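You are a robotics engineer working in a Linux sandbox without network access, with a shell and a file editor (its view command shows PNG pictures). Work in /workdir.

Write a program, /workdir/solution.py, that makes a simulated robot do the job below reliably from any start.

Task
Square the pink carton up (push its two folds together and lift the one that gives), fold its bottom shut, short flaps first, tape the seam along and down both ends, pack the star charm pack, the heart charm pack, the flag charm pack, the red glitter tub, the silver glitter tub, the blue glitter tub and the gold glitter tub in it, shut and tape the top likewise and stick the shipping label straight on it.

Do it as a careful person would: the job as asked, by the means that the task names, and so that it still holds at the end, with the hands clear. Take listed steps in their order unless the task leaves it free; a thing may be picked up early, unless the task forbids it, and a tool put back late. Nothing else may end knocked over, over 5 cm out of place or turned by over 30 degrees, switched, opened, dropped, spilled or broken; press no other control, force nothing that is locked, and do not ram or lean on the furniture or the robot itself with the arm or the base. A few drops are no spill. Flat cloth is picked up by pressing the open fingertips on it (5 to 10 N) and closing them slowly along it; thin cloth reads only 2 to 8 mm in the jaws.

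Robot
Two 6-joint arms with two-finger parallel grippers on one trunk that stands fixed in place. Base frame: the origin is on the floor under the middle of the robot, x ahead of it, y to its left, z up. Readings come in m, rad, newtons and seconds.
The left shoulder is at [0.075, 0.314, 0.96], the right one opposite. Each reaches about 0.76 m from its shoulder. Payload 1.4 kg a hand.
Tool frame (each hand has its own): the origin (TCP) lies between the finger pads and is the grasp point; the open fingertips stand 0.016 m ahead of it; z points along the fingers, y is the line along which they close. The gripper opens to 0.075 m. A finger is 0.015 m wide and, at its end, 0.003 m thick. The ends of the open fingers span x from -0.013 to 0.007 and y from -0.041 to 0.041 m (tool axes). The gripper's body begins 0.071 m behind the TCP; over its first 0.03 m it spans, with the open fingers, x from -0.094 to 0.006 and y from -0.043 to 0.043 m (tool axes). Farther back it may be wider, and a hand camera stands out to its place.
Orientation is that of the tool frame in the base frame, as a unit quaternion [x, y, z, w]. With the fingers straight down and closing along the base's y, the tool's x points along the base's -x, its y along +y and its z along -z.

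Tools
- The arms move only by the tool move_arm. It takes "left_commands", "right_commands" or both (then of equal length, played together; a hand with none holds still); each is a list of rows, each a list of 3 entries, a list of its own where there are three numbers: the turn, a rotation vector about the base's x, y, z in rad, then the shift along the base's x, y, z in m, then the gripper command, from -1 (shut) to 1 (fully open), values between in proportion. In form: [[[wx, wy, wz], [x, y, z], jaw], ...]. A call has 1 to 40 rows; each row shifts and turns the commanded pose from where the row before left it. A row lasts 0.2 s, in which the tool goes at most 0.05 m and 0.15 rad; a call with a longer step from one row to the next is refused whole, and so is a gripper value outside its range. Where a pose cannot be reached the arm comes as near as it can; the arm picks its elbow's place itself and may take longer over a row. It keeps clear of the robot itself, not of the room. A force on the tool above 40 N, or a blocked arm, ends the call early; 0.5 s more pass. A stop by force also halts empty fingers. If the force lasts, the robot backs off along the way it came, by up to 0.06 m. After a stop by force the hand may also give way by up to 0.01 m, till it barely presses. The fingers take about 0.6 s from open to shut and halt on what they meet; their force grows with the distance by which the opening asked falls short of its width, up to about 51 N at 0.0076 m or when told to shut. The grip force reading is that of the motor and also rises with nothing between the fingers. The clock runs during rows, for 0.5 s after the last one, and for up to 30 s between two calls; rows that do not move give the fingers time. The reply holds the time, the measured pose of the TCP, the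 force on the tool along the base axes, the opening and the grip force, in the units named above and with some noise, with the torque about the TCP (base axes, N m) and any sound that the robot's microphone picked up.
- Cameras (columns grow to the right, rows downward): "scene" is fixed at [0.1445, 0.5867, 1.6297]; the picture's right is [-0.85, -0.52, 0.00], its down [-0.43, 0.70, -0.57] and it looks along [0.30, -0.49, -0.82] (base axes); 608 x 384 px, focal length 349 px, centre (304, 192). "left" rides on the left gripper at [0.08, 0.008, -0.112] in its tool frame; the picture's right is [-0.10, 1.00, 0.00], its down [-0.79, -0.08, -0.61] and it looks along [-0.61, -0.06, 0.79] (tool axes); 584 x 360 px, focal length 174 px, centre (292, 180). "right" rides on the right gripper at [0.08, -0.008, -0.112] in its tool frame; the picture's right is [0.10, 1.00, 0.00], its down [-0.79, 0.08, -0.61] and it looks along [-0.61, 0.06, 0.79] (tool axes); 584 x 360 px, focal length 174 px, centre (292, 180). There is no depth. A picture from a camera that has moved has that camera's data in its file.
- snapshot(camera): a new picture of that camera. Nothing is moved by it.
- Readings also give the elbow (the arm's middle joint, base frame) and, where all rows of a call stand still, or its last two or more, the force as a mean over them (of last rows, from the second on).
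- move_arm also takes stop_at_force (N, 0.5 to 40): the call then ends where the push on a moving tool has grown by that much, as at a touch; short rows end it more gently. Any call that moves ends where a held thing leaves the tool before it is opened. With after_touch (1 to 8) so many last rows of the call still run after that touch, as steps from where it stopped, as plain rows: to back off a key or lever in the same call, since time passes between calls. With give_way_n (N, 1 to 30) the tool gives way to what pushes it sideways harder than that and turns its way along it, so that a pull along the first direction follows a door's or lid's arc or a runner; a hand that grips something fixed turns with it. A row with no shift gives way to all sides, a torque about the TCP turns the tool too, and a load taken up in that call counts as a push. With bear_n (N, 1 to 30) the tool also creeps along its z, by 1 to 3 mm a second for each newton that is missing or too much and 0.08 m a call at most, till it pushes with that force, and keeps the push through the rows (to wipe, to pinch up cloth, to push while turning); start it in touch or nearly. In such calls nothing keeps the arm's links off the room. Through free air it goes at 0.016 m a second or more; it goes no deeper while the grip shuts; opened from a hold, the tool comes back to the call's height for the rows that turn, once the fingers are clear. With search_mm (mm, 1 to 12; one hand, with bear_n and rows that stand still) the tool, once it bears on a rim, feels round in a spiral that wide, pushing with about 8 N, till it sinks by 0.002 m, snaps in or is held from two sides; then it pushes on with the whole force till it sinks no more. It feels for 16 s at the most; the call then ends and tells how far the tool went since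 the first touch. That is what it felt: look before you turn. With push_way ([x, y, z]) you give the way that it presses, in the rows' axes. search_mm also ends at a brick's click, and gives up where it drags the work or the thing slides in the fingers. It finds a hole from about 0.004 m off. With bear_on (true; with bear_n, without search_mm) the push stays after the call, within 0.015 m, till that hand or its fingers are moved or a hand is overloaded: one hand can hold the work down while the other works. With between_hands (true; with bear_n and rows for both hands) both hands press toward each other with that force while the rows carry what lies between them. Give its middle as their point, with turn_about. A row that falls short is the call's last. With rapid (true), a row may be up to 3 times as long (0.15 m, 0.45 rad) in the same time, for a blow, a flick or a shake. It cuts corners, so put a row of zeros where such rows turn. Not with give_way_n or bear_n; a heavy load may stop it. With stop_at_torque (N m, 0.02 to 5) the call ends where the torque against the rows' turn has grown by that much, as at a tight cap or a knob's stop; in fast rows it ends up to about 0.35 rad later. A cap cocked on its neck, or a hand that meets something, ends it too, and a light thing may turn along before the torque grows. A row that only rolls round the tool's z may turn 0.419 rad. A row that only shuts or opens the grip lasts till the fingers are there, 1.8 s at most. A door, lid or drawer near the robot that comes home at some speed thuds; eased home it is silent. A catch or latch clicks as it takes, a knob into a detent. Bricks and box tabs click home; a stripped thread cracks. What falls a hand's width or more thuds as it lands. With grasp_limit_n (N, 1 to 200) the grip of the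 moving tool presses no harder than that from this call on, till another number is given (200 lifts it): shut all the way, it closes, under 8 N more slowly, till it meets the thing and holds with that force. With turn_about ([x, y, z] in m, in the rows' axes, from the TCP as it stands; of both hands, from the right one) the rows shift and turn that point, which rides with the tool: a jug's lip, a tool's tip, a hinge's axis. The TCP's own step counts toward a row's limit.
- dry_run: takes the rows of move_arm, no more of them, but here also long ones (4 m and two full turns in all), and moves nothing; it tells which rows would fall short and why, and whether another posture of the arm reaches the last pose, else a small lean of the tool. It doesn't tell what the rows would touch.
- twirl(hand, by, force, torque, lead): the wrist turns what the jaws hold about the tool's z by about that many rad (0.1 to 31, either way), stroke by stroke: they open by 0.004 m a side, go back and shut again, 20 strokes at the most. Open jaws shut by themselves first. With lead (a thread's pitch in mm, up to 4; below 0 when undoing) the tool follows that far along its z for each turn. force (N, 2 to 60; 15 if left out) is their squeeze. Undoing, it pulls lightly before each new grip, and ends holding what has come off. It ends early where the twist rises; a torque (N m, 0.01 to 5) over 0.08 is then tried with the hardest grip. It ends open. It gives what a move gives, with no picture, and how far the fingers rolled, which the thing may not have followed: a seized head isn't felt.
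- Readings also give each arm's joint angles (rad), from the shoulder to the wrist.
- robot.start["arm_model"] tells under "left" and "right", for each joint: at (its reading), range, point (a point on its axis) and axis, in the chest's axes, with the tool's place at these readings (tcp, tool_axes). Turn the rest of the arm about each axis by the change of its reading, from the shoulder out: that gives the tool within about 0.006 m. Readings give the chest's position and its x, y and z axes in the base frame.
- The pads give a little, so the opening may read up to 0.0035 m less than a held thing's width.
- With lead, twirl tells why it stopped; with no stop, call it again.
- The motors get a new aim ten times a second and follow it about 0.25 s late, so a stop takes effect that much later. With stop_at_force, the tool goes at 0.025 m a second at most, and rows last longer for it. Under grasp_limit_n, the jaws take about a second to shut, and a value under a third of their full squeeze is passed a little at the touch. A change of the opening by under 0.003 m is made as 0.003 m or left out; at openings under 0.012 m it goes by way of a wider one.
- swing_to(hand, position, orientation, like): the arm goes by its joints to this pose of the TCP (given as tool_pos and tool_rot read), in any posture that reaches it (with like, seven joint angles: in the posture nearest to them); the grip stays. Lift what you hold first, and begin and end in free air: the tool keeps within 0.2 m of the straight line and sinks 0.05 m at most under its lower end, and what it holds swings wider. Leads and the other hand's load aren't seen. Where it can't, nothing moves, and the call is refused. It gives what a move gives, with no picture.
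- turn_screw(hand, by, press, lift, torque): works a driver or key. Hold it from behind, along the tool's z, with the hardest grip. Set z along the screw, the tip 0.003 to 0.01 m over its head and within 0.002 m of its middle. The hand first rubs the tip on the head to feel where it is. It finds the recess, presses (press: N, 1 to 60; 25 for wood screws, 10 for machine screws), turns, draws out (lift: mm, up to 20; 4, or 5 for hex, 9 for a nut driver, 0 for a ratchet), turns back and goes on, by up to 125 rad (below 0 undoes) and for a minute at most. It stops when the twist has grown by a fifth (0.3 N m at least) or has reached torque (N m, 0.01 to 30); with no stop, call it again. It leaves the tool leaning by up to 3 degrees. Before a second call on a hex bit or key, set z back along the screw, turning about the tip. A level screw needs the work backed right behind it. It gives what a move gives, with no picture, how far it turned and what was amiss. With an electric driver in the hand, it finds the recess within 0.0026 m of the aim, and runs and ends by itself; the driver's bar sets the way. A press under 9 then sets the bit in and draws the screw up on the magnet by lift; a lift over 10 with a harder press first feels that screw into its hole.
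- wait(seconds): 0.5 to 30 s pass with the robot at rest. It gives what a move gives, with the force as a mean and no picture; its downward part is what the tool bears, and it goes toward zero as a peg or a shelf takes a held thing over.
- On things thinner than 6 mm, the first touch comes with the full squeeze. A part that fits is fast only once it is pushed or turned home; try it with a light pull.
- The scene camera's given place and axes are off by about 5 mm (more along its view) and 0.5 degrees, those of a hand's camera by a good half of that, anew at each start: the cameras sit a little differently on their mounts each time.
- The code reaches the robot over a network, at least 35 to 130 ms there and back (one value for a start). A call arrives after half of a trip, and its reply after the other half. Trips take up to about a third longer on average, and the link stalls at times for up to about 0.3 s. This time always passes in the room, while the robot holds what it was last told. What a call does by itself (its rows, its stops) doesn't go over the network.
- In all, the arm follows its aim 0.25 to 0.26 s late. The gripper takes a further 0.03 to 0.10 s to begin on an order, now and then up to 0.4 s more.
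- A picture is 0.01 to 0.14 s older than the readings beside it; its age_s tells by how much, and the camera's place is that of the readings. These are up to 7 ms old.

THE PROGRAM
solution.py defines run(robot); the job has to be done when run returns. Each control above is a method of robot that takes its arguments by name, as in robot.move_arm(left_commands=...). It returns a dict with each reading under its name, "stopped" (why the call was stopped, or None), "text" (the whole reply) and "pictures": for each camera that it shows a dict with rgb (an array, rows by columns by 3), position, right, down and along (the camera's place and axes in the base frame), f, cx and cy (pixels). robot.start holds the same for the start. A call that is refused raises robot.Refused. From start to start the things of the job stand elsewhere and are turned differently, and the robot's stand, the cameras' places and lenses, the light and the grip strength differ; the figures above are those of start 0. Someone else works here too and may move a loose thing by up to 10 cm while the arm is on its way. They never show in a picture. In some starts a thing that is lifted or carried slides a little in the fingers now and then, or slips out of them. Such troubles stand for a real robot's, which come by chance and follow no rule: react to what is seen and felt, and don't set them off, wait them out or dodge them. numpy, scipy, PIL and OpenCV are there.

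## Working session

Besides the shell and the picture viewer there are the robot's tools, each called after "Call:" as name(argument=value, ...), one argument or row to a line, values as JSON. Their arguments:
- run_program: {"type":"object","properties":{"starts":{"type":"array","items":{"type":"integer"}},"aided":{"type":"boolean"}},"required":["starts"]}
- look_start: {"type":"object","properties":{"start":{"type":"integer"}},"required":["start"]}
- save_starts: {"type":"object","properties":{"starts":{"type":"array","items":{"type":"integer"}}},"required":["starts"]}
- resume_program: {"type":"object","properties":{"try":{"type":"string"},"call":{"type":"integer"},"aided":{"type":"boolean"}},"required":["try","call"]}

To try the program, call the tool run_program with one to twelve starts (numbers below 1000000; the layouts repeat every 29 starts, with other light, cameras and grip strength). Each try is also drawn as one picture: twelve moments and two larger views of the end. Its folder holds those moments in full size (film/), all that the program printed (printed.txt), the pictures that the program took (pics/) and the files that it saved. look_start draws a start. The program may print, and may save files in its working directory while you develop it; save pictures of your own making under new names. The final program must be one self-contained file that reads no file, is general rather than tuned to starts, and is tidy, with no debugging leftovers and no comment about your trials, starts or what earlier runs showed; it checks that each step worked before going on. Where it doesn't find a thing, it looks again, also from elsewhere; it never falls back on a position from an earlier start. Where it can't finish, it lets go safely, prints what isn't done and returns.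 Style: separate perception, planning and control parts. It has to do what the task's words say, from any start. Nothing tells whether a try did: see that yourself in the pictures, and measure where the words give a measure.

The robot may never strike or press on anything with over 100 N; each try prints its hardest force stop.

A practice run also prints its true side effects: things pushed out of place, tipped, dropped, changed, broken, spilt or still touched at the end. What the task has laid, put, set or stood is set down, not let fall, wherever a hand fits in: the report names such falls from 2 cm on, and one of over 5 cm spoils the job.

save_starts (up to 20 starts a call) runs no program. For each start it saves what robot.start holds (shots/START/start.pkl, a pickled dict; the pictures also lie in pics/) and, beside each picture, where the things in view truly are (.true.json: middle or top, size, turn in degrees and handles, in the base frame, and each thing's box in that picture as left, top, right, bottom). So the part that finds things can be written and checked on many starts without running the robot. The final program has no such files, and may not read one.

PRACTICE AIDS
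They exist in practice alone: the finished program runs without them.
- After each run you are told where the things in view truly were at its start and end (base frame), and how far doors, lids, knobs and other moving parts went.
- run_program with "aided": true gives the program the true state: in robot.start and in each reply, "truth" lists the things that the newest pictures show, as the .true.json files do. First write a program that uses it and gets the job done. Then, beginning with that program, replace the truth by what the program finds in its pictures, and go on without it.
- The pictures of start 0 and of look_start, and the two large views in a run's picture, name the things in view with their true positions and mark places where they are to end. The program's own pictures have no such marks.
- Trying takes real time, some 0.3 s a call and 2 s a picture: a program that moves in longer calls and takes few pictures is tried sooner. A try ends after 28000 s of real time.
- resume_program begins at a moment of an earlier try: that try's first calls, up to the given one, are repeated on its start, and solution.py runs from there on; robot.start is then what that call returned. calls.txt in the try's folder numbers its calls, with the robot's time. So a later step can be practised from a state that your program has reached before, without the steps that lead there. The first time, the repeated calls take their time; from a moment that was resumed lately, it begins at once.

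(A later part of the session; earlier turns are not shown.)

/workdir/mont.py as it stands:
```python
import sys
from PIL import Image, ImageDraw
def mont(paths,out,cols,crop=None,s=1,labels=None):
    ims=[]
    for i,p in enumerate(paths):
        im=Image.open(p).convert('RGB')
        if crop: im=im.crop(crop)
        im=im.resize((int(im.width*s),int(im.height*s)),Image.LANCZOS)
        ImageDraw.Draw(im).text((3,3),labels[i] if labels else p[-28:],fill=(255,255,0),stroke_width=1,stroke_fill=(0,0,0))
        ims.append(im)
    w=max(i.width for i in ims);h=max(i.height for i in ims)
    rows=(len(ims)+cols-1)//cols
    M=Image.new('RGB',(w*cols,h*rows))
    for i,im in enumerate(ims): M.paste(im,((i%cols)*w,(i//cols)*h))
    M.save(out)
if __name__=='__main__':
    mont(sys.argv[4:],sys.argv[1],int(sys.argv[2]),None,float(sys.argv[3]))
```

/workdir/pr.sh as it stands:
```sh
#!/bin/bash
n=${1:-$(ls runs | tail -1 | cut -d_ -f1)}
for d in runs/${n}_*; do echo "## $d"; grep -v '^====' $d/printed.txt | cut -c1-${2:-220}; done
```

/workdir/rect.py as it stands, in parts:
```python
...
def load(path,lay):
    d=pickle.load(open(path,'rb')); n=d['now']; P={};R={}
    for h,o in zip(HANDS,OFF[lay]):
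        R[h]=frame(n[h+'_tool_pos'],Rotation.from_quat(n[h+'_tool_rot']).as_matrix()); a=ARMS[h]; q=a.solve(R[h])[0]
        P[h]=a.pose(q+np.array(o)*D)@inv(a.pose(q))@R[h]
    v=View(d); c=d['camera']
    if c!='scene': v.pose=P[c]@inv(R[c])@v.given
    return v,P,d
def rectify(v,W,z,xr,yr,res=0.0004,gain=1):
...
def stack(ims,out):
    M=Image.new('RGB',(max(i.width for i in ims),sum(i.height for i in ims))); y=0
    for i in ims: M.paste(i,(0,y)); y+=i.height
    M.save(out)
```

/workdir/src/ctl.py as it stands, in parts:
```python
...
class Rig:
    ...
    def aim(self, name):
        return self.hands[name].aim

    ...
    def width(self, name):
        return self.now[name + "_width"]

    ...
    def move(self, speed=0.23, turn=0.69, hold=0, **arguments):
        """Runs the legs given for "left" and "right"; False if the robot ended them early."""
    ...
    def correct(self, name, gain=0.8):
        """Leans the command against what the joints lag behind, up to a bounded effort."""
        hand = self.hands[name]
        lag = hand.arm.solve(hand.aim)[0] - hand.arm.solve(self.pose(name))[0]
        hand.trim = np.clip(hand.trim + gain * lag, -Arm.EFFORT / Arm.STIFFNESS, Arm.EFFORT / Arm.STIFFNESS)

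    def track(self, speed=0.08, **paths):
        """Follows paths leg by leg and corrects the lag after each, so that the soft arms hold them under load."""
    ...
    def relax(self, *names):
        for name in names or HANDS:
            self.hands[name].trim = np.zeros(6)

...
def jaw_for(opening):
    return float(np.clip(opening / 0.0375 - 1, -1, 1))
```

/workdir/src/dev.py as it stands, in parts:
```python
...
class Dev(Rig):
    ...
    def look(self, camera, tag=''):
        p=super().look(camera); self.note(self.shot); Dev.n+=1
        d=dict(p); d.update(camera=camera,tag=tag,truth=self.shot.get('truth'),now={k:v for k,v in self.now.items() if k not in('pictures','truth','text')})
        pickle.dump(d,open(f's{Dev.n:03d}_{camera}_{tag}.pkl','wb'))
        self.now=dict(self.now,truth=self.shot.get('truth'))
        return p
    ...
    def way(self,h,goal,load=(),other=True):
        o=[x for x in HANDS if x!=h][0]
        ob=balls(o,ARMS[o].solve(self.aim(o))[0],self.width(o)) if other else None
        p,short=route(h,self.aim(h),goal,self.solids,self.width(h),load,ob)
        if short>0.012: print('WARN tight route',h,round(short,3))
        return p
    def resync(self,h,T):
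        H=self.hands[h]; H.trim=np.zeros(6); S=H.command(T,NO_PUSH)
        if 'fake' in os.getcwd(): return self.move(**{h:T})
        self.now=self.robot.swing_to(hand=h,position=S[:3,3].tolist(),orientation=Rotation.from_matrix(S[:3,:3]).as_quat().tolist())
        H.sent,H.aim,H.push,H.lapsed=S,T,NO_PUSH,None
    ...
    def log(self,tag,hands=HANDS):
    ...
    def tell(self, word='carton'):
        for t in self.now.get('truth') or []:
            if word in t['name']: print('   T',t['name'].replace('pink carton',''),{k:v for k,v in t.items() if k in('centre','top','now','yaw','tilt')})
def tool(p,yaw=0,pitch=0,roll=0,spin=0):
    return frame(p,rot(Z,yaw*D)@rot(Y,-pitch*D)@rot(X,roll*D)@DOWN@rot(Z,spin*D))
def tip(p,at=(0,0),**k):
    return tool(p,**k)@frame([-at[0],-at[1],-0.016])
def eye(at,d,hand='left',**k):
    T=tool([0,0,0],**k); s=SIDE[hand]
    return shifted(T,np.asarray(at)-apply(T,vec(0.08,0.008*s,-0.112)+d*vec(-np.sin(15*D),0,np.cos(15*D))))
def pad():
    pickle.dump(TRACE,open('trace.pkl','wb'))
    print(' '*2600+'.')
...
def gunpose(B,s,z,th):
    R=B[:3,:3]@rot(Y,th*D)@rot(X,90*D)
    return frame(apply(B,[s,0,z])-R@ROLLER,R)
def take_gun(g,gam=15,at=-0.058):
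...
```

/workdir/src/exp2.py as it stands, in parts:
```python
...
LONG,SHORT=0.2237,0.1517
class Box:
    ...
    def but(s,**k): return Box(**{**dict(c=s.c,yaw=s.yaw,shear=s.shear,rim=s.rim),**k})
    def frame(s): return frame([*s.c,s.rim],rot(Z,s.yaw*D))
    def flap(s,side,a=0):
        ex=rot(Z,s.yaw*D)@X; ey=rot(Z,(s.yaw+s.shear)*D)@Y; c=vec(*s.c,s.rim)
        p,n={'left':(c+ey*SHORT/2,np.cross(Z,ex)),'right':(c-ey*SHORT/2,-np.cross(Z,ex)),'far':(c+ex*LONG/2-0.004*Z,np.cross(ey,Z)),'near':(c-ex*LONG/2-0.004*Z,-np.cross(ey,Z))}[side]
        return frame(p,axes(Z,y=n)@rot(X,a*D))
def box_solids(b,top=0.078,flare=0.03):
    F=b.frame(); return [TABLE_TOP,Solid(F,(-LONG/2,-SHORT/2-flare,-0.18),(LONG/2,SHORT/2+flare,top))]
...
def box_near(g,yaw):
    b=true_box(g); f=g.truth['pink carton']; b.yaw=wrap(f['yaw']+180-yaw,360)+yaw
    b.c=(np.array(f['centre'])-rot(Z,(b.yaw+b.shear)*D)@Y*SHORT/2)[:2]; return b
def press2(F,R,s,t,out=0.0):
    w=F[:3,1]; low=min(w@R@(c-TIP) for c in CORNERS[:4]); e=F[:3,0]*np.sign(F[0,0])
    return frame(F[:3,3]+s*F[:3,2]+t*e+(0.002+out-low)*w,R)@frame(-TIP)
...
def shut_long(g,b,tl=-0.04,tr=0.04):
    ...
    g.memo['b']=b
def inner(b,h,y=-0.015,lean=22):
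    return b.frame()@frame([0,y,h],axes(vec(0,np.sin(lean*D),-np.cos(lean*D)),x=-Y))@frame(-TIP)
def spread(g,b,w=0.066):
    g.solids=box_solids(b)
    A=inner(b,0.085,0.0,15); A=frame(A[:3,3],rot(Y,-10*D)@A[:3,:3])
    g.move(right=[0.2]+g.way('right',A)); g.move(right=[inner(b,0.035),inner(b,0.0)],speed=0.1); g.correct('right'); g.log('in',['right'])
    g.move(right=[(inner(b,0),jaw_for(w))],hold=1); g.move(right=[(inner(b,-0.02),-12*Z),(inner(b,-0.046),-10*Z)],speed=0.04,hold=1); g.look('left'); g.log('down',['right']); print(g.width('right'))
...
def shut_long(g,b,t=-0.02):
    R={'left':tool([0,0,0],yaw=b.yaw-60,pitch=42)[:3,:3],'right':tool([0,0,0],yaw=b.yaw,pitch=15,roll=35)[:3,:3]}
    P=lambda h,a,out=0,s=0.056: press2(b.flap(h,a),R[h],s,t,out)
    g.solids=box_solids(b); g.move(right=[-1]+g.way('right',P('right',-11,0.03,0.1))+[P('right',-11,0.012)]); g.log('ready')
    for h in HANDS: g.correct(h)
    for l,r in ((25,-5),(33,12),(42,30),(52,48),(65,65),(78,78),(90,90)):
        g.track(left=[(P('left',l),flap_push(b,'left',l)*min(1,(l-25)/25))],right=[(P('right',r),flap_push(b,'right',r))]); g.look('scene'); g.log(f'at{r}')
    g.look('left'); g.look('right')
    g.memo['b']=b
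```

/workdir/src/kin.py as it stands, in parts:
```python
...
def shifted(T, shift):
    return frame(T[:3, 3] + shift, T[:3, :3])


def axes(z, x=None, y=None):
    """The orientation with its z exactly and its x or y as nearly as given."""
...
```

```bash
cd /workdir
python3 - <<'EOF'
s=open('/workdir/src/exp2.py').read()
s=s.replace("def inner(b,h,y=-0.015,lean=22)","def inner(b,h,y=-0.028,lean=22)")
s+='''def gp(b,side,a,s=0.05,al=45,t=0.085,back=0):
    F=b.flap(side,a); e=b.frame()[:3,0]; z=-F[:3,2]*np.cos(al*D)+e*np.sin(al*D)
    return frame(F[:3,3]+s*F[:3,2]-t*e-back*z,axes(z,x=-e))
def steer(g,b,goal):
    mid=lambda k: b.but(c=b.c+k*(goal.c-b.c),yaw=b.yaw+k*(goal.yaw-b.yaw))
    g.relax('right'); g.move(right=[inner(mid(k),-0.032) for k in (0,.25,.5,.75,1)],turn=0.4,speed=0.07); g.correct('right'); g.move(right=inner(goal,-0.044),speed=0.05,hold=1); g.look('left'); g.log('steer',['right'])
def grip_fold(g,b,h,top,a0=0):
    g.solids=box_solids(b)
    g.move(**{h:[0.2]+g.way(h,gp(b,h,a0,back=0.075))}); g.correct(h); g.move(**{h:gp(b,h,a0)},speed=0.1); g.correct(h); g.move(**{h:[gp(b,h,a0),-1]},hold=3); g.log('grip'); print(g.width(h))
    for a in (15,30,45,top):
        g.track(**{h:[gp(b,h,a)]}); g.look('scene'); g.log(f'fold{a}')
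    g.relax(h); r=0.6*(top-7); g.move(**{h:[gp(b,h,r),-0.3,-0.3,gp(b,h,r,back=0.075)]},speed=0.12); g.look(h); g.log('let go')
def let_flaps(g,b):
    g.relax(); g.move(right=[0.0,0.0,0.0,inner(b,0.03,-0.035,lean=20),inner(b,0.09,-0.045,20)]); g.look('left'); g.look('right'); g.log('out')
def watch(g): g.move(left=g.way('left',eye([0.42,-0.15,0.88],0.40,yaw=-60,pitch=50)))
def known(g,b): return b if 'fake' in os.getcwd() else box_near(g,b.yaw)
'''
s=s.replace("g.solids=box_solids(b); g.move(right=[-1]+g.way('right',P('right',-11,0.03,0.1))+[P('right',-11,0.012)]); g.log('ready')","g.solids=box_solids(b); g.move(right=[-1]+g.way('right',P('right',-11,0.03,0.1))+[P('right',-11,0.012)],left=[-1]+g.way('left',P('left',28,0.04,0.08))+[P('left',28,0.012)]); g.log('ready')")
s=s.replace("((25,-5),(33,12),(42,30),(52,48),(65,65),(78,78),(90,90))","((30,-5),(40,12),(48,30),(56,48),(66,65),(78,78),(90,90))")
open('/workdir/src/exp2.py','w').write(s)
EOF
cat > solution.py <<'EOF'
import sys; sys.path.insert(0,'/workdir/src')
from exp2 import *
def run(robot):
    g=Dev(robot); g.look('left'); b=box_near(g,-90); g.log('start')
    g.move(left=shifted(g.aim('left'),0.03*Z),right=shifted(g.aim('right'),0.03*Z))
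    for h in HANDS: g.resync(h,shifted(g.aim(h),[0,0.02*SIDE[h],0.02]))
    g.solids=box_solids(b); watch(g)
    spread(g,b); goal=Box([0.42,-0.16],-65,b.shear); steer(g,b,goal); b=known(g,goal); print(vars(b))
    grip_fold(g,b,'left',56); watch(g)
    goal2=Box([0.42,-0.14],0,b.shear); steer(g,goal,goal2); let_flaps(g,goal2); b=known(g,goal2); print(vars(b))
    shut_long(g,b)
    pad()
EOF
time timeout 100 python3 fk.py 023_start6 128.8
```

```text
resumed True time 175 0 warnings
real	0m1.063s
user	0m1.122s
sys	0m0.090s
```

Call:
resume_program(
  try="023_start6",
  call=112,
  aided=true,
)

```text
start 6: the program ran to its end; ended at 181 s after 50 calls; force stops 2, the hardest at 44 N; side effects: parcel back is still touched; parcel back bottom is still touched; parcel right bottom is still touched; parcel front bottom is still touched; picture: runs/029_start6/film.png
truly, at the start (base frame, m): pink carton middle [0.425, -0.185, 0.742], turned -90.0 degrees; star charm pack middle [0.478, 0.131, 0.753], turned -69.0 degrees; pink carton inside top [0.38, -0.185, 0.818], turned -90.0 degrees; heart charm pack middle [0.355, 0.06, 0.753], turned -59.0 degrees; flag charm pack middle [0.457, -0.022, 0.753], turned -179.0 degrees; red glitter tub middle [0.265, -0.044, 0.758], turned -135.0 degrees; silver glitter tub middle [0.473, 0.048, 0.758], turned -3.0 degrees; blue glitter tub middle [0.278, 0.086, 0.758], turned 88.0 degrees; gold glitter tub middle [0.552, 0.169, 0.758], turned 70.0 degrees; shipping label middle [0.573, 0.07, 0.815], turned -90.0 degrees; pink carton left bottom flap middle [0.34, -0.15, 0.748], turned to 0.0 degrees (shut 90.0, open 0.0); pink carton front bottom flap middle [0.336, -0.185, 0.742], turned to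 0.0 degrees (shut 90.0, open 0.0); pink carton left wall middle [0.425, -0.15, 0.748], turned to 2.0 degrees (shut 90.0, open 0.0); pink carton back bottom flap middle [0.336, -0.335, 0.751], turned to 0.0 degrees (shut 90.0, open 0.0); pink carton left top flap middle [0.51, -0.15, 0.748], turned to 0.0 degrees (shut 90.0, open 0.0); pink carton back wall middle [0.425, -0.335, 0.751], turned to 178.0 degrees (shut 90.0, open 0.0)
truly, at the end (base frame, m): pink carton middle [0.446, -0.006, 0.866], turned 170.0 degrees; star charm pack middle [0.478, 0.131, 0.753], turned -69.0 degrees; heart charm pack middle [0.355, 0.06, 0.753], turned -59.0 degrees; flag charm pack middle [0.465, 0.012, 0.753], turned 174.0 degrees; red glitter tub middle [0.265, -0.044, 0.758], turned -135.0 degrees; silver glitter tub middle [0.474, 0.056, 0.758], turned -2.0 degrees; blue glitter tub middle [0.278, 0.086, 0.758], turned 88.0 degrees; gold glitter tub middle [0.552, 0.169, 0.758], turned 70.0 degrees; shipping label middle [0.573, 0.07, 0.815], turned -90.0 degrees; pink carton back bottom flap middle [0.412, -0.158, 0.956], turned to -3.9 degrees (shut 90.0, open 0.0); pink carton right bottom flap middle [0.357, -0.069, 0.913], turned to 89.9 degrees (shut 90.0, open 0.0); pink carton back wall middle [0.412, -0.156, 0.867], turned to 92.6 degrees (shut 90.0, open 0.0); pink carton front bottom flap middle [0.44, -0.041, 0.928], turned to 72.3 degrees (shut 90.0, open 0.0); pink carton right wall middle [0.319, -0.061, 0.866], turned to 87.4 degrees (shut 90.0, open 0.0); pink carton left bottom flap middle [0.502, -0.092, 0.914], turned to 89.2 degrees (shut 90.0, open 0.0); pink carton back top flap middle [0.412, -0.157, 0.778], turned to -1.0 degrees (shut 90.0, open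 0.0)
truly, parts that move: pink carton left bottom flap turns from 90 (shut) to 0 (open) degrees: 0 at the start, 0 to 124.5 on the way, 89.2 at the end; pink carton front bottom flap turns from 90 (shut) to 0 (open) degrees: 0 at the start, -1.5 to 90.1 on the way, 72.3 at the end; pink carton left wall turns from 90 (shut) to 0 (open) degrees: 2 at the start, 2 to 87.5 on the way, 87.5 at the end; pink carton back bottom flap turns from 90 (shut) to 0 (open) degrees: 0 at the start, -22.6 to 0.7 on the way, -3.9 at the end; pink carton left top flap turns from 90 (shut) to 0 (open) degrees: 0 at the start, 0 to 0.2 on the way, 0.2 at the end; pink carton back wall turns from 90 (shut) to 0 (open) degrees: 178 at the start, 90.7 to 178 on the way, 92.6 at the end; pink carton right bottom flap turns from 90 (shut) to 0 (open) degrees: 73.7 at the start, 73.7 to 93.5 on the way, 89.9 at the end; pink carton right wall turns from 90 (shut) to 0 (open) degrees: 87.4 at the start, 87.3 to 89.3 on the way, 87.4 at the end
                                                                                                                                                                                                                                                                                                                                                                                                                                                                                                                                                                                                                                                                                                                                                                                                                                                                                                                                                                                                                                                                                                                                                                                                                                                                                                                                                                                                                   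                                                                                                                                                                                                                                                                                                                                                                                                                                                                                                                                                                                                                                                                                                                                                                                                                                                                                                                                                                                                                                                                                                                                                                               .
```

```bash
cd /workdir; ./pr.sh 029 300 | grep -v '^ *\.*$'
```

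```text
## runs/029_start6
resumed True
[128.8] start  l(485,-57,980) e(4,-1,-2) F(0,0,-3) T(-0.1,-0.2,-4.2,0.5,-0.2,-0.1) r(465,-223,973) e(0,1,-12) F(0,0,-1) T(0.8,-4.5,-7.9,0.4,0.2,0.0) | C[0.547, -0.137, 0.866] y88 t90 bbf=-18 bw=93 fbf=-2 lbf=94 lw=87 rbf=74 rw=87
[138.4] in     r(432,-131,933) e(-6,-1,1) F(2,2,1) T(-1.2,1.8,-0.4,-0.4,0.0,0.0) | C[0.547, -0.137, 0.866] y88 t90 bbf=-18 bw=93 fbf=-2 lbf=94 lw=87 rbf=74 rw=87
[141.6] down   r(429,-134,883) e(-9,-5,-2) F(1,2,19) T(-0.4,4.9,2.1,-0.4,-0.1,0.0) | C[0.544, -0.139, 0.866] y87 t90 bbf=-20 btf=1 bw=93 lbf=124 lw=87 rbf=94 rw=87
0.0651
[145.2] steer  r(393,-174,891) e(3,0,3) F(1,0,5) T(0.5,2.0,0.6,0.1,0.0,-0.1) | C[0.502, -0.135, 0.866] y110 t90 bbf=-19 btf=1 bw=93 lbf=121 lw=87 rbf=91 rw=87
{'c': array([ 0.4296, -0.1577]), 'yaw': -70.0, 'shear': -2.5999999999999943, 'rim': 0.917}
[150.9] grip   l(472,-54,964) e(-1,1,-3) F(-4,3,0) T(0.3,-0.9,-0.4,-0.2,0.1,0.1) r(393,-174,891) e(3,1,3) F(-1,0,3) T(-0.1,1.4,0.7,0.1,0.0,-0.1) | C[0.502, -0.135, 0.867] y109 t90 bbf=-19 bw=93 lbf=121 lw=87 rbf=91
0.0026
[151.9] fold15 l(458,-58,963) e(-3,1,-2) F(4,-3,3) T(1.8,-1.0,2.5,-0.5,0.3,-0.2) r(391,-174,890) e(2,1,2) F(-1,0,2) T(-0.1,1.7,-0.2,0.1,0.1,-0.1) | C[0.5, -0.134, 0.867] y110 t90 bbf=-19 btf=3 bw=92 fbf=13 lbf=122 lw=88 rbf=90 rw=88
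[153.1] fold30 l(448,-64,958) e(-2,-1,-2) F(2,-3,4) T(0.4,-1.4,2.2,-0.5,0.2,-0.3) r(391,-174,890) e(2,1,2) F(0,1,2) T(-0.4,1.5,-0.0,0.1,0.0,-0.1) | C[0.501, -0.136, 0.866] y109 t90 bbf=-19 bw=93 fbf=30 lbf=122 lw=87 rbf=90 rw=87
[154.6] fold45 l(439,-66,952) e(0,1,0) F(2,0,3) T(1.5,0.2,-0.2,-0.4,0.3,-0.6) r(391,-173,890) e(1,1,2) F(-1,-2,2) T(0.1,1.2,-0.1,0.1,0.1,-0.2) | C[0.505, -0.133, 0.869] y109 t90 bbf=-19 btf=-1 bw=93 fbf=43 lbf=122 rbf=89 rw=87
[155.6] fold56 l(434,-67,950) e(0,2,5) F(-3,3,8) T(1.2,3.6,-0.0,-0.3,-0.0,-1.1) r(390,-173,889) e(1,1,1) F(0,-2,0) T(0.9,1.1,-0.1,0.0,0.1,-0.5) | C[0.511, -0.129, 0.876] y111 t92 bbf=-23 btf=-6 bw=93 fbf=50 lbf=122 rbf=89 rw=87
[158.7] let go l(410,-23,1009) e(3,-1,2) F(3,-4,1) T(-0.3,0.2,-2.1,0.4,-0.2,0.1) r(394,-175,890) e(5,0,2) F(1,-2,3) T(0.8,1.2,0.1,0.2,-0.0,-0.1) | C[0.513, -0.13, 0.882] y110 t95 bbf=-21 bw=92 lbf=124 lw=88 rbf=89 rw=88
[165.5] steer  r(419,-172,890) e(-1,2,3) F(-2,-1,1) T(-0.7,0.8,1.8,-0.1,0.2,-0.2) | C[0.424, -0.048, 0.877] y176 t93 bbf=-19 btf=2 bw=92 fbf=23 lbf=123 lw=88 rbf=88 rw=88
[167.6] out    l(304,40,1039) e(3,-1,1) F(1,-2,0) T(-0.5,-2.2,1.8,0.1,-0.1,0.1) r(425,-188,1020) e(5,2,-2) F(-5,0,-1) T(0.6,3.9,-8.9,0.7,0.1,-0.0) | C[0.426, -0.051, 0.866] y179 t90 bbf=-19 btf=1 bw=92 fbf=22 lbf=88 rbf=77 rw=88
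{'c': array([ 0.4214, -0.1267]), 'yaw': -1.0, 'shear': -2.5, 'rim': 0.917}
[172.1] ready  l(400,-52,988) e(-1,0,1) F(1,0,2) T(0.7,0.1,1.8,-0.1,0.1,0.1) r(386,-241,980) e(-7,-3,-1) F(5,-2,1) T(1.9,-0.5,0.2,-0.6,-0.1,0.3) | C[0.426, -0.051, 0.866] y179 t90 bbf=-19 btf=1 bw=92 fbf=22 lbf=88 rbf=77 rw=88
[173.1] at-5   l(399,-62,978) e(-1,3,-2) F(-4,6,-2) T(1.2,0.8,-0.2,-0.3,0.0,0.2) r(395,-219,985) e(2,1,0) F(5,-3,2) T(0.5,-0.9,0.7,-0.3,-0.1,0.2) | C[0.427, -0.049, 0.866] y-180 t89 bbf=-10 btf=1 bw=93 fbf=22 lbf=88 rbf=77 rw=87
[174.1] at12   l(403,-64,970) e(3,10,-5) F(-4,12,2) T(3.2,1.4,0.1,-0.8,-0.7,0.3) r(395,-211,983) e(2,-7,-2) F(4,-9,3) T(3.0,1.7,-1.1,-0.2,-0.8,0.3) | C[0.427, -0.051, 0.866] y-180 t90 bw=93 fbf=23 ftf=7 lbf=88 rbf=77 rw=87
[175.2] at30   l(403,-62,965) e(3,19,-4) F(0,16,10) T(4.9,4.7,1.4,-1.5,-1.8,0.4) r(397,-203,974) e(3,-16,-6) F(-1,-17,6) T(5.6,2.7,0.9,-0.3,-2.0,0.7) | C[0.427, -0.047, 0.865] y-180 t90 bw=93 fbf=24 ftf=10 lbf=88 rbf=77 rw=87
[176.3] at48   l(404,-60,959) e(4,25,-5) F(-6,27,18) T(7.7,8.9,1.3,-2.4,-2.8,0.5) r(397,-196,960) e(3,-24,-10) F(-1,-26,10) T(9.0,4.6,2.3,-0.6,-3.3,1.1) | C[0.427, -0.043, 0.865] y-180 t89 btf=-3 bw=93 fbf=25 lbf=88 rbf=77 rw=87
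STOP stopped in row 2 (left hand): the force on the tool passed its limit at 44 N (the readings []
[177.5] at65   l(409,-57,958) e(0,0,0) F(-4,8,5) T(0.0,0.0,0.0,0.0,0.0,0.0) r(399,-203,942) e(0,0,0) F(0,-4,-4) T(0.0,0.0,0.0,0.0,0.0,0.0) | C[0.431, -0.047, 0.866] y179 t90 bbf=-4 btf=-1 bw=93 fbf=25 lbf=88 rbf=78 rw=87
STOP stopped in row 5 (left hand): the force on the tool passed its limit at 40 N (the readings []
[179.2] at78   l(409,-78,954) e(0,0,0) F(-2,0,3) T(0.0,0.0,0.0,0.0,0.0,0.0) r(395,-187,935) e(0,0,0) F(1,1,0) T(0.0,0.0,0.0,0.0,0.0,0.0) | C[0.443, -0.035, 0.866] y171 t88 bbf=-3 btf=-1 bw=91 fbf=66 lbf=88 rbf=88 rw=89
[180.9] at90   l(396,-94,926) e(-4,4,-10) F(2,5,6) T(4.1,6.1,5.5,-1.1,-1.7,0.6) r(393,-169,927) e(-1,-13,-8) F(-1,-7,5) T(5.4,2.7,11.1,-0.9,-2.0,0.8) | C[0.448, -0.011, 0.866] y169 t90 bbf=-2 btf=-1 bw=91 fbf=79 lbf=89 rbf=89 rw=89
```

```bash
cd /workdir
grep -n " 154\.\| 153\." runs/029_start6/calls.txt
cat >> src/exp2.py <<'EOF'
def carry(g,h,b,goal,a,lift=0.012):
    mid=lambda k,l: b.but(c=b.c+k*(goal.c-b.c),yaw=b.yaw+k*(goal.yaw-b.yaw),rim=b.rim+l)
    g.relax(h); g.move(**{h:[gp(mid(k,lift),h,a) for k in (0,.33,.67,1)]},turn=0.5,speed=0.1); g.correct(h); g.move(**{h:gp(goal,h,a)},speed=0.05,hold=1); g.look('scene'); g.log('carried')
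def unhand(g,h,b,a):
    g.relax(h); g.move(**{h:[gp(b,h,a),-0.3,-0.3,gp(b,h,a,back=0.075)]},speed=0.12); g.look(h); g.log('let go')
def PR(b): return {'left':tool([0,0,0],yaw=b.yaw-55,pitch=36)[:3,:3],'right':tool([0,0,0],yaw=b.yaw,pitch=15,roll=35)[:3,:3]}
def press_down(g,b,h,a0,t=-0.03,s=0.058):
    P=lambda a,out=0,s=s: press2(b.flap(h,a),PR(b)[h],s,t,out)
    g.solids=box_solids(b); g.move(**{h:[-1]+g.way(h,P(a0,0.05,0.07))+[P(a0,0.012,s+0.006)]}); g.correct(h)
    for a in (a0+12,60,75,90):
        g.track(**{h:[(P(a,0,s+0.006*(90-a)/50),-Z*min(1,(a-a0)/30)*0.017*(0.4*a+4.2)/s)]}); g.look('scene'); g.log(f'press{a:.0f}')
EOF
cat > solution.py <<'EOF'
import sys; sys.path.insert(0,'/workdir/src')
from exp2 import *
def run(robot):
    g=Dev(robot); b=Box([0.4296,-0.1577],-70,-2.6); g.log('start')
    g.relax('right'); g.move(right=[0.0,0.0,0.0,inner(b,0.03,-0.035,lean=20),inner(b,0.09,-0.045,20)]); g.solids=box_solids(b)
    g.move(right=g.way('right',eye([0.42,-0.15,0.88],0.40,'right',yaw=40,pitch=35))); g.look('right'); g.log('out')
    for a in (58,72): g.track(left=[gp(b,'left',a)]); g.look('right'); g.log(f'fold{a}')
    g.relax(); g.move(left=gp(b,'left',40))
    b2=Box([0.42,-0.14],-25,-2.6); carry(g,'left',b,b2,40); unhand(g,'left',b2,40); g.solids=box_solids(b2); watch(g); g.look('left'); b=known(g,b2); print(vars(b))
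    h='right'; a0=-19
    g.move(**{h:[0.2]+g.way(h,gp(b,h,a0,back=0.075))}); g.correct(h); g.move(**{h:gp(b,h,a0)},speed=0.1); g.correct(h); g.move(**{h:[gp(b,h,a0),-1]},hold=3); g.log('grip'); print(g.width(h))
    b2=Box([0.42,-0.14],0,-2.6); carry(g,h,b,b2,a0); g.look('left'); b=known(g,b2); print(vars(b))
    press_down(g,b,'left',39,t=0.02)
    for a in (0,20,40,55,68): g.track(right=[gp(b2,h,a)]); g.look('scene'); g.log(f'fold{a}')
    unhand(g,h,b2,37); press_down(g,b,h,37,t=-0.0)
    g.memo['b']=b; g.move(right=[-1]); g.look('left'); g.look('right')
    pad()
EOF
time timeout 100 python3 fk.py 029_start6 154.6
```

```text
131:131 153.1 s move_arm
132:132 153.2 s snapshot
133:133 154.6 s move_arm
134:134 154.6 s snapshot
resumed True time 201 0 warnings
real	0m1.662s
user	0m1.299s
sys	0m0.149s
```

Call:
resume_program(
  try="029_start6",
  call=133,
  aided=true,
)

```text
start 6: the program ran to its end; ended at 205 s after 55 calls; force stops 0; side effects: parcel back bottom is still touched; parcel front bottom is still touched; picture: runs/030_start6/film.png
truly, at the start (base frame, m): pink carton middle [0.425, -0.185, 0.742], turned -90.0 degrees; star charm pack middle [0.478, 0.131, 0.753], turned -69.0 degrees; pink carton inside top [0.38, -0.185, 0.818], turned -90.0 degrees; heart charm pack middle [0.355, 0.06, 0.753], turned -59.0 degrees; flag charm pack middle [0.457, -0.022, 0.753], turned -179.0 degrees; red glitter tub middle [0.265, -0.044, 0.758], turned -135.0 degrees; silver glitter tub middle [0.473, 0.048, 0.758], turned -3.0 degrees; blue glitter tub middle [0.278, 0.086, 0.758], turned 88.0 degrees; gold glitter tub middle [0.552, 0.169, 0.758], turned 70.0 degrees; shipping label middle [0.573, 0.07, 0.815], turned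 -90.0 degrees; pink carton left bottom flap middle [0.34, -0.15, 0.748], turned to 0.0 degrees (shut 90.0, open 0.0); pink carton front bottom flap middle [0.336, -0.185, 0.742], turned to 0.0 degrees (shut 90.0, open 0.0); pink carton left wall middle [0.425, -0.15, 0.748], turned to 2.0 degrees (shut 90.0, open 0.0); pink carton back bottom flap middle [0.336, -0.335, 0.751], turned to 0.0 degrees (shut 90.0, open 0.0); pink carton left top flap middle [0.51, -0.15, 0.748], turned to 0.0 degrees (shut 90.0, open 0.0); pink carton back wall middle [0.425, -0.335, 0.751], turned to 178.0 degrees (shut 90.0, open 0.0)
truly, at the end (base frame, m): pink carton middle [0.416, -0.065, 0.866], turned 179.0 degrees; star charm pack middle [0.478, 0.131, 0.753], turned -69.0 degrees; pink carton inside top [0.416, -0.141, 0.911], turned 179.0 degrees; heart charm pack middle [0.355, 0.06, 0.753], turned -59.0 degrees; flag charm pack middle [0.465, 0.011, 0.753], turned 174.0 degrees; red glitter tub middle [0.265, -0.044, 0.758], turned -135.0 degrees; silver glitter tub middle [0.474, 0.056, 0.758], turned -2.0 degrees; blue glitter tub middle [0.278, 0.086, 0.758], turned 88.0 degrees; gold glitter tub middle [0.552, 0.169, 0.758], turned 70.0 degrees; shipping label middle [0.573, 0.07, 0.815], turned -90.0 degrees; pink carton back bottom flap middle [0.408, -0.18, 0.917], turned to 90.3 degrees (shut 90.0, open 0.0); pink carton front bottom flap middle [0.416, -0.103, 0.918], turned to 88.6 degrees (shut 90.0, open 0.0); pink carton right bottom flap middle [0.339, -0.142, 0.913], turned to 90.0 degrees (shut 90.0, open 0.0); pink carton back wall middle [0.408, -0.218, 0.866], turned to 92.6 degrees (shut 90.0, open 0.0); pink carton right wall middle [0.3, -0.14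, 0.866], turned to 87.4 degrees (shut 90.0, open 0.0); pink carton back top flap middle [0.408, -0.219, 0.778], turned to -0.7 degrees (shut 90.0, open 0.0)
truly, parts that move: pink carton left bottom flap turns from 90 (shut) to 0 (open) degrees: 0 at the start, 0 to 124.5 on the way, 90 at the end; pink carton front bottom flap turns from 90 (shut) to 0 (open) degrees: 0 at the start, -1.5 to 89.7 on the way, 88.6 at the end; pink carton left wall turns from 90 (shut) to 0 (open) degrees: 2 at the start, 2 to 88.5 on the way, 87.4 at the end; pink carton back bottom flap turns from 90 (shut) to 0 (open) degrees: 0 at the start, -35.7 to 90.3 on the way, 90.3 at the end; pink carton left top flap turns from 90 (shut) to 0 (open) degrees: 0 at the start, 0 to 0.2 on the way, 0.2 at the end; pink carton back wall turns from 90 (shut) to 0 (open) degrees: 178 at the start, 90.5 to 178 on the way, 92.6 at the end; pink carton right bottom flap turns from 90 (shut) to 0 (open) degrees: 73.7 at the start, 73.7 to 93.5 on the way, 90 at the end; pink carton right wall turns from 90 (shut) to 0 (open) degrees: 87.4 at the start, 87.4 to 89.5 on the way, 87.4 at the end
                                                                                                                                                                                                                                                                                                                                                                                                                                                                                                                                                                                                                                                                                                                                                                                                                                                                                                                                                                                                                                                                                                                                                                                                                                                              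                                                                                                                                                                                                                                                                                                                                                                                                                                                                                                                                                                                                                                                                                                                                                                                                                                                                                                                                                                                                                                                                                                                                                                                                                                                                                                                                    .
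```

```bash
cd /workdir; ./pr.sh 030 300 | grep -v '^ *\.*$'
```

```text
## runs/030_start6
resumed True
[154.6] start  l(440,-67,952) e(0,1,0) F(1,1,2) T(1.6,-0.2,0.2,-0.4,0.3,-0.6) r(390,-173,890) e(1,1,2) F(-1,0,2) T(-0.0,1.4,-0.3,0.1,0.1,-0.2) | C[0.505, -0.133, 0.869] y109 t90 bbf=-19 btf=-1 bw=93 fbf=43 lbf=122 rbf=89 rw=87
[158.2] out    l(443,-69,959) e(3,-2,6) F(0,0,3) T(-0.0,-0.4,-0.3,0.2,0.1,-0.2) r(281,-257,1093) e(1,0,1) F(1,0,2) T(-6.0,2.3,-0.4,0.3,-0.5,-0.5) | C[0.512, -0.136, 0.879] y109 t93 bbf=-19 bw=93 fbf=43 lbf=98 rbf=84 rw=87
[159.2] fold58 l(433,-73,949) e(0,-3,6) F(0,0,4) T(0.3,0.6,1.2,-0.1,0.3,-0.4) r(280,-255,1093) e(1,2,1) F(2,0,2) T(-6.4,2.4,-0.6,0.2,-0.3,-0.2) | C[0.509, -0.138, 0.88] y108 t93 bbf=-19 bw=93 fbf=55 lbf=89 rbf=86 rw=87
[160.3] fold72 l(428,-75,942) e(0,-4,10) F(-3,1,10) T(-0.4,3.8,2.4,0.1,0.4,-0.5) r(280,-255,1093) e(0,2,1) F(0,0,3) T(-6.4,2.5,-0.7,0.2,-0.3,-0.2) | C[0.51, -0.14, 0.887] y108 t97 bbf=-36 bw=92 fbf=66 rbf=87 rw=88
[165.9] carried l(364,-61,960) e(0,5,5) F(0,1,4) T(0.6,2.8,0.6,0.1,-0.1,0.1) r(280,-255,1092) e(0,2,1) F(1,0,1) T(-5.9,2.7,-1.2,0.2,-0.2,-0.2) | C[0.468, -0.058, 0.876] y155 t93 bbf=-19 bw=93 fbf=38 lbf=88 rbf=82 rw=87
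[168.2] let go l(303,-79,991) e(1,-4,-4) F(0,0,-3) T(0.1,-1.9,-1.5,0.4,0.2,0.2) r(280,-255,1092) e(0,2,1) F(1,1,0) T(-5.9,2.8,-1.2,0.2,-0.2,-0.2) | C[0.449, -0.055, 0.866] y163 t90 bbf=-19 bw=93 fbf=31 rbf=81 rw=87
{'c': array([ 0.4236, -0.1265]), 'yaw': -17.0, 'shear': -2.5999999999999943, 'rim': 0.917}
[177.4] grip   l(299,43,1036) e(-2,2,-2) F(0,0,1) T(-0.7,1.8,-2.0,-0.1,-0.2,-0.2) r(316,-187,966) e(4,2,2) F(-2,0,0) T(0.8,-1.6,1.8,-0.1,0.0,-0.1) | C[0.447, -0.056, 0.868] y163 t91 bbf=-19 bw=93 fbf=31 lbf=88 rbf=81 rw=87
0.0026
[180.3] carried l(298,43,1036) e(-2,2,-2) F(0,0,0) T(-0.7,1.7,-2.0,-0.1,-0.1,-0.1) r(333,-231,967) e(1,1,3) F(-1,0,2) T(-1.5,-1.2,2.4,-0.1,-0.3,-0.1) | C[0.416, -0.066, 0.867] y-179 t90 bbf=-19 bw=93 fbf=31 lbf=88 rbf=81 rw=87
{'c': array([ 0.4139, -0.1408]), 'yaw': 1.0, 'shear': -2.5999999999999943, 'rim': 0.918}
[183.8] press51 l(429,-100,968) e(-2,3,-5) F(-6,7,-1) T(-0.4,3.0,-2.5,-0.0,0.1,0.1) r(333,-231,967) e(2,1,3) F(0,0,1) T(-1.0,-1.6,2.0,-0.1,-0.3,-0.1) | C[0.416, -0.066, 0.866] y-179 t90 bbf=-19 bw=93 fbf=43 lbf=89 rbf=84 rw=87
[184.9] press60 l(429,-106,961) e(-2,3,-5) F(-6,6,2) T(-1.0,3.5,-2.5,0.2,0.0,0.0) r(333,-231,967) e(2,1,3) F(0,0,0) T(-0.8,-1.8,2.0,-0.1,-0.3,-0.0) | C[0.416, -0.066, 0.866] y-179 t90 bbf=-19 bw=93 fbf=51 lbf=89 rbf=85 rw=87
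[185.8] press75 l(430,-110,949) e(-1,3,-3) F(-2,2,9) T(-0.3,4.4,1.6,0.4,0.1,0.0) r(333,-231,967) e(2,1,3) F(0,0,0) T(-0.6,-2.1,2.3,-0.1,-0.2,-0.0) | C[0.416, -0.066, 0.866] y-179 t90 bbf=-19 bw=93 fbf=64 lbf=89 rbf=87 rw=87
[186.7] press90 l(431,-114,930) e(-1,1,-7) F(-5,5,2) T(0.1,4.3,-4.0,0.9,0.2,0.0) r(334,-231,967) e(2,1,3) F(0,0,0) T(-0.9,-1.8,1.8,-0.1,-0.3,-0.0) | C[0.416, -0.066, 0.866] y-179 t90 bbf=-19 bw=93 fbf=88 lbf=90 lw=87 rbf=89
[187.9] fold0  l(430,-109,928) e(-2,6,-9) F(-2,2,4) T(-0.1,3.8,-2.9,0.5,-0.1,-0.0) r(334,-210,969) e(2,6,2) F(-2,-2,-2) T(2.2,1.4,-1.8,0.2,0.3,-0.1) | C[0.416, -0.06, 0.865] y-179 t89 bbf=-3 bw=92 fbf=90 lbf=90 lw=88 rbf=90
[189.4] fold20 l(430,-110,928) e(-2,5,-9) F(-2,2,6) T(0.0,4.0,-3.4,0.5,-0.1,-0.0) r(334,-193,965) e(2,6,1) F(0,-2,-2) T(0.0,-1.4,1.1,0.4,0.3,-0.0) | C[0.416, -0.06, 0.865] y-179 t89 bbf=18 fbf=90 lbf=90 lw=88 rbf=90 rw=88
[190.6] fold40 l(429,-110,928) e(-2,5,-9) F(-3,3,4) T(0.1,4.0,-3.5,0.5,-0.0,0.0) r(333,-180,955) e(1,4,0) F(0,-2,-1) T(0.1,0.3,1.4,0.5,0.5,-0.0) | C[0.416, -0.06, 0.865] y-179 t89 bbf=38 bw=91 fbf=90 lbf=90 rbf=90 rw=89
[191.9] fold55 l(430,-111,928) e(-2,4,-9) F(-3,3,4) T(0.1,3.7,-2.8,0.6,0.0,0.0) r(332,-174,946) e(1,1,0) F(0,-3,0) T(0.6,2.3,-0.2,0.8,0.5,0.2) | C[0.416, -0.062, 0.866] y-179 t90 bbf=54 bw=91 fbf=89 lbf=90 rbf=90 rw=89
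[192.9] fold68 l(430,-111,928) e(-2,4,-9) F(-4,3,4) T(0.1,4.0,-3.3,0.6,0.0,0.0) r(333,-168,936) e(1,1,1) F(2,-3,1) T(0.4,4.3,-1.9,1.1,0.4,0.5) | C[0.416, -0.062, 0.866] y-180 t89 bbf=67 bw=91 fbf=90 lbf=90 rbf=90 rw=89
[196.0] let go l(431,-114,929) e(-1,1,-8) F(-3,2,4) T(-0.2,3.6,-3.0,0.8,0.1,0.0) r(282,-149,998) e(3,5,-1) F(0,-3,-1) T(1.4,-0.8,0.8,0.5,0.1,0.3) | C[0.416, -0.065, 0.866] y179 t90 bbf=32 bw=93 fbf=88 lbf=90 lw=87 rbf=90 rw=87
[201.3] press49 l(431,-114,929) e(-1,1,-8) F(-2,2,4) T(-0.1,3.9,-3.7,0.8,0.1,0.0) r(407,-182,971) e(-1,-1,-4) F(2,-3,3) T(1.1,-1.9,2.3,-0.3,0.3,0.0) | C[0.416, -0.065, 0.866] y179 t90 bbf=51 bw=93 fbf=88 lbf=90 lw=87 rbf=90 rw=87
[202.2] press60 l(431,-114,929) e(-1,1,-8) F(-2,2,4) T(-0.0,3.3,-2.4,0.7,0.1,0.0) r(407,-176,963) e(-1,-1,-2) F(3,-1,5) T(1.4,-0.0,1.5,-0.2,0.6,-0.0) | C[0.416, -0.065, 0.866] y179 t90 bbf=61 bw=93 fbf=88 lbf=90 lw=87 rbf=90 rw=87
[203.0] press75 l(431,-114,929) e(-1,1,-8) F(-2,3,5) T(-0.0,3.3,-2.4,0.7,0.1,0.0) r(407,-171,950) e(-1,-1,-1) F(0,1,7) T(1.1,1.6,2.6,-0.1,0.8,-0.1) | C[0.416, -0.065, 0.866] y179 t90 bbf=75 bw=93 fbf=89 lbf=90 lw=87 rbf=90 rw=87
[203.9] press90 l(431,-114,929) e(-1,1,-8) F(-1,2,4) T(-0.0,3.3,-2.4,0.7,0.1,0.0) r(407,-169,935) e(0,-1,-1) F(-2,0,7) T(0.2,1.3,4.4,-0.2,0.8,-0.1) | C[0.416, -0.065, 0.866] y179 t90 bbf=90 bw=93 fbf=89 lbf=90 lw=87 rbf=90 rw=87
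```

```bash
cd /workdir
tail -4 runs/030_start6/calls.txt
cat > src/exp3.py <<'EOF'
from exp2 import *
def take_over(g,b,t=-0.07):
    R=PR(b)['left']; top=b.frame()@frame([0,0,0.002]); w=0.062
    g.relax(); P=press2(b.flap('left',90),R,0.058,t+0.025); g.move(left=(P,-5*Z),speed=0.06)
    H=top@tip([t,0,0],at=(0.007,0),yaw=-55,pitch=36)
    g.move(left=[(shifted(H,0.002*Z),jaw_for(w),-3*Z),(H,-9*Z)],speed=0.03,hold=2); g.log('both')
    g.move(right=shifted(g.aim('right'),[0,-0.04,0.07]),left=(H,-11*Z)); g.correct('left'); g.move(left=(H,-11*Z)); g.look('left'); g.look('right'); g.log('alone')
def fetch(g,b,gam=15):
    g.solids=box_solids(b,0.005,0)
    t=g.truth.get('blue tape gun') or dict(centre=[0.444,-0.576,0.769],yaw=10)
    G=frame(t['centre'],rot(Z,t['yaw']*D)); g.move(right=g.way('right',shifted(G@tool([-0.058,-.017,-.008],pitch=gam),0.07*Z)))
    return take_gun(g,gam)
def seam_path(b,drop=0.055,r=0.010,th0=88,th1=35):
    e=LONG/2+0.002
    P=[(e+r,z,th0,90) for z in np.linspace(-drop,0,4)]
    P+=[(e+r*np.sin(a*D),r*np.cos(a*D),np.interp(a,[0,90],[th1+5,th0]),a) for a in (68,45,22,0)]
    P+=[(s,r,th1,0) for s in np.linspace(e,-e,9)[1:]]
    P+=[(-e+r*np.sin(a*D),r*np.cos(a*D),th1,a) for a in (-45,-90)]
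    return P
def gun_leg(g,b,s,z,th,a=0,F=0):
    top=b.frame()@frame([0,0,0.002]); n=top[:3,:3]@vec(np.sin(a*D),0,np.cos(a*D))
    return gunpose(top,s,z,th)@g.memo['GT'],-F*n
EOF
cat > solution.py <<'EOF'
import sys; sys.path.insert(0,'/workdir/src')
from exp3 import *
def run(robot):
    g=Dev(robot); g.look('left'); b=known(g,Box([0.412,-0.141],-1,-2.6)); b.rim=0.917; print(vars(b)); g.memo['b']=b
    take_over(g,b); GT=fetch(g,b); g.log('gun')
    P=seam_path(b); s,z,th,a=P[0]
    A=gun_leg(g,b,s+0.03,0.05,th-15)[0]
    g.move(right=g.way('right',gun_leg(g,b,s,0.08,40)[0])); g.move(right=[A,gun_leg(g,b,s+0.02,z,th)[0]],speed=0.1); g.correct('right'); g.look('scene'); g.look('right'); g.log('ready'); g.tell('gun')
    for i,p in enumerate(P[:11]):
        g.track(right=[gun_leg(g,b,*p,F=4)],speed=0.05); g.hands['right'].trim*=0.5
        if i in (0,3,7,10): g.look('left'); g.look('scene'); g.log(f'p{i}'); g.tell('tape')
    pad()
EOF
time timeout 100 python3 fk.py 030_start6 203.9
```

```text
185 204.0 s snapshot
186 204.8 s move_arm
187 204.8 s snapshot
188 204.9 s snapshot
resumed True time 240 6 warnings
   UNREACHABLE right [ 0.539 -0.127  1.178] [0.   0.98 0.24 1.56 0.27 1.58] -0.13 [225.9] ready  l(338,-
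   UNREACHABLE right [ 0.572 -0.126  1.068] [0.   1.21 0.24 1.64 0.29 1.62] -0.13 [226.9] p0     l(338,-
   UNREACHABLE right [ 0.56  -0.126  1.073] [0.   1.09 0.44 1.59 0.3  1.64] -0.05 [229.9] p3     l(338,-
   UNREACHABLE right [ 0.562 -0.126  1.094] [0.   1.15 0.24 1.7  0.29 1.62] -0.14 [229.9] p3     l(338,-
   UNREACHABLE right [ 0.562 -0.126  1.113] [0.   1.12 0.24 1.73 0.29 1.62] -0.2 [229.9] p3     l(338,-
   UNREACHABLE right [ 0.553 -0.126  1.123] [0.   1.09 0.24 1.72 0.29 1.62] -0.16 [236.3] p7     l(338,-
real	0m1.609s
user	0m1.196s
sys	0m0.185s
```

```bash
cd /workdir; ls v | head -80; cat rect.py; ls runs/012_start39 runs/013_start39 runs/014_start39 | grep pkl
```

```text
a.png
b.png
import sys,glob; sys.path.insert(0,'/workdir/src')
from dev import *; from vis import *
from PIL import Image,ImageDraw
def load(path,lay):
    d=pickle.load(open(path,'rb')); n=d['now']; P={};R={}
    for h,o in zip(HANDS,OFF[lay]):
        R[h]=frame(n[h+'_tool_pos'],Rotation.from_quat(n[h+'_tool_rot']).as_matrix()); a=ARMS[h]; q=a.solve(R[h])[0]
        P[h]=a.pose(q+np.array(o)*D)@inv(a.pose(q))@R[h]
    v=View(d); c=d['camera']
    if c!='scene': v.pose=P[c]@inv(R[c])@v.given
    return v,P,d
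def rectify(v,W,z,xr,yr,res=0.0004,gain=1):
    xs=np.arange(*xr,res); ys=np.arange(yr[1],yr[0],-res); gx,gy=np.meshgrid(xs,ys)
    im=sample(v.rgb,v.project(apply(W,np.dstack([gx,gy,gx*0+z]))))
    im=Image.fromarray((255*(np.clip(im,0,255)/255)**gain).astype(np.uint8)); dr=ImageDraw.Draw(im)
    for x in np.arange(np.ceil(xr[0]/0.02)*0.02,xr[1],0.02):
        for y in np.arange(np.ceil(yr[0]/0.02)*0.02,yr[1],0.02):
            u,w=(x-xr[0])/res,(yr[1]-y)/res; dr.ellipse([u-1,w-1,u+1,w+1],fill=(0,255,0))
        dr.text(((x-xr[0])/res,2),'%d'%round(x*1e3),fill=(0,255,0))
    for y in np.arange(np.ceil(yr[0]/0.02)*0.02,yr[1],0.02): dr.text((2,(yr[1]-y)/res),'%d'%round(y*1e3),fill=(0,255,0))
    return im
def stack(ims,out):
    M=Image.new('RGB',(max(i.width for i in ims),sum(i.height for i in ims))); y=0
    for i in ims: M.paste(i,(0,y)); y+=i.height
    M.save(out)
s001_right_.pkl
s002_right_.pkl
s003_right_.pkl
s004_right_.pkl
s005_left_.pkl
s006_left_.pkl
s007_scene_.pkl
s008_left_.pkl
s009_left_.pkl
s010_left_.pkl
trace.pkl
s001_right_.pkl
s002_left_.pkl
s003_left_.pkl
s004_left_.pkl
s005_left_.pkl
s006_left_.pkl
s007_left_.pkl
s008_left_.pkl
s009_left_.pkl
s010_scene_.pkl
trace.pkl
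s001_right_.pkl
s002_left_.pkl
s003_left_.pkl
s004_left_.pkl
s005_left_.pkl
s006_left_.pkl
s007_left_.pkl
s008_scene_.pkl
trace.pkl
```

```bash
cd /workdir; python3 - <<'EOF'
from rect import *
from mont import mont
import glob
fs=sorted(glob.glob('runs/012_start39/pics/*.png')); print(fs)
ims=[]
for f in ['runs/012_start39/s002_right_.pkl','runs/012_start39/s003_right_.pkl']:
    v,P,d=load(f,10); t=[x for x in d['truth'] if 'gun' in x['name']]
    print(t)
    if t:
        W=frame(t[0]['centre'],rot(Z,t[0]['yaw']*D)); ims.append(rectify(v,W,0.0,(-0.17,0.19),(-0.09,0.09),res=0.0004,gain=0.6))
stack(ims,'v/a.png')
mont(fs[:9],'v/b.png',3,None,0.8)
EOF
```

```text
['runs/012_start39/pics/000_left.png', 'runs/012_start39/pics/000_right.png', 'runs/012_start39/pics/000_scene.png', 'runs/012_start39/pics/002_right.png', 'runs/012_start39/pics/004_right.png', 'runs/012_start39/pics/007_right.png', 'runs/012_start39/pics/010_right.png', 'runs/012_start39/pics/014_left.png', 'runs/012_start39/pics/016_left.png', 'runs/012_start39/pics/020_scene.png', 'runs/012_start39/pics/021_left.png', 'runs/012_start39/pics/023_left.png', 'runs/012_start39/pics/025_left.png']
[{'name': 'blue tape gun', 'centre': [0.544, -0.526, 0.769], 'size': [0.307, 0.125, 0.058], 'yaw': 10.0, 'tilt': 0, 'foot_top_z': [0.74, 0.798], 'handles': [[0.455, -0.559, 0.769]]}]
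[{'name': 'blue tape gun', 'centre': [0.544, -0.526, 0.769], 'size': [0.307, 0.125, 0.058], 'yaw': 10.0, 'tilt': 0, 'foot_top_z': [0.74, 0.798], 'handles': [[0.455, -0.559, 0.769]]}]
```

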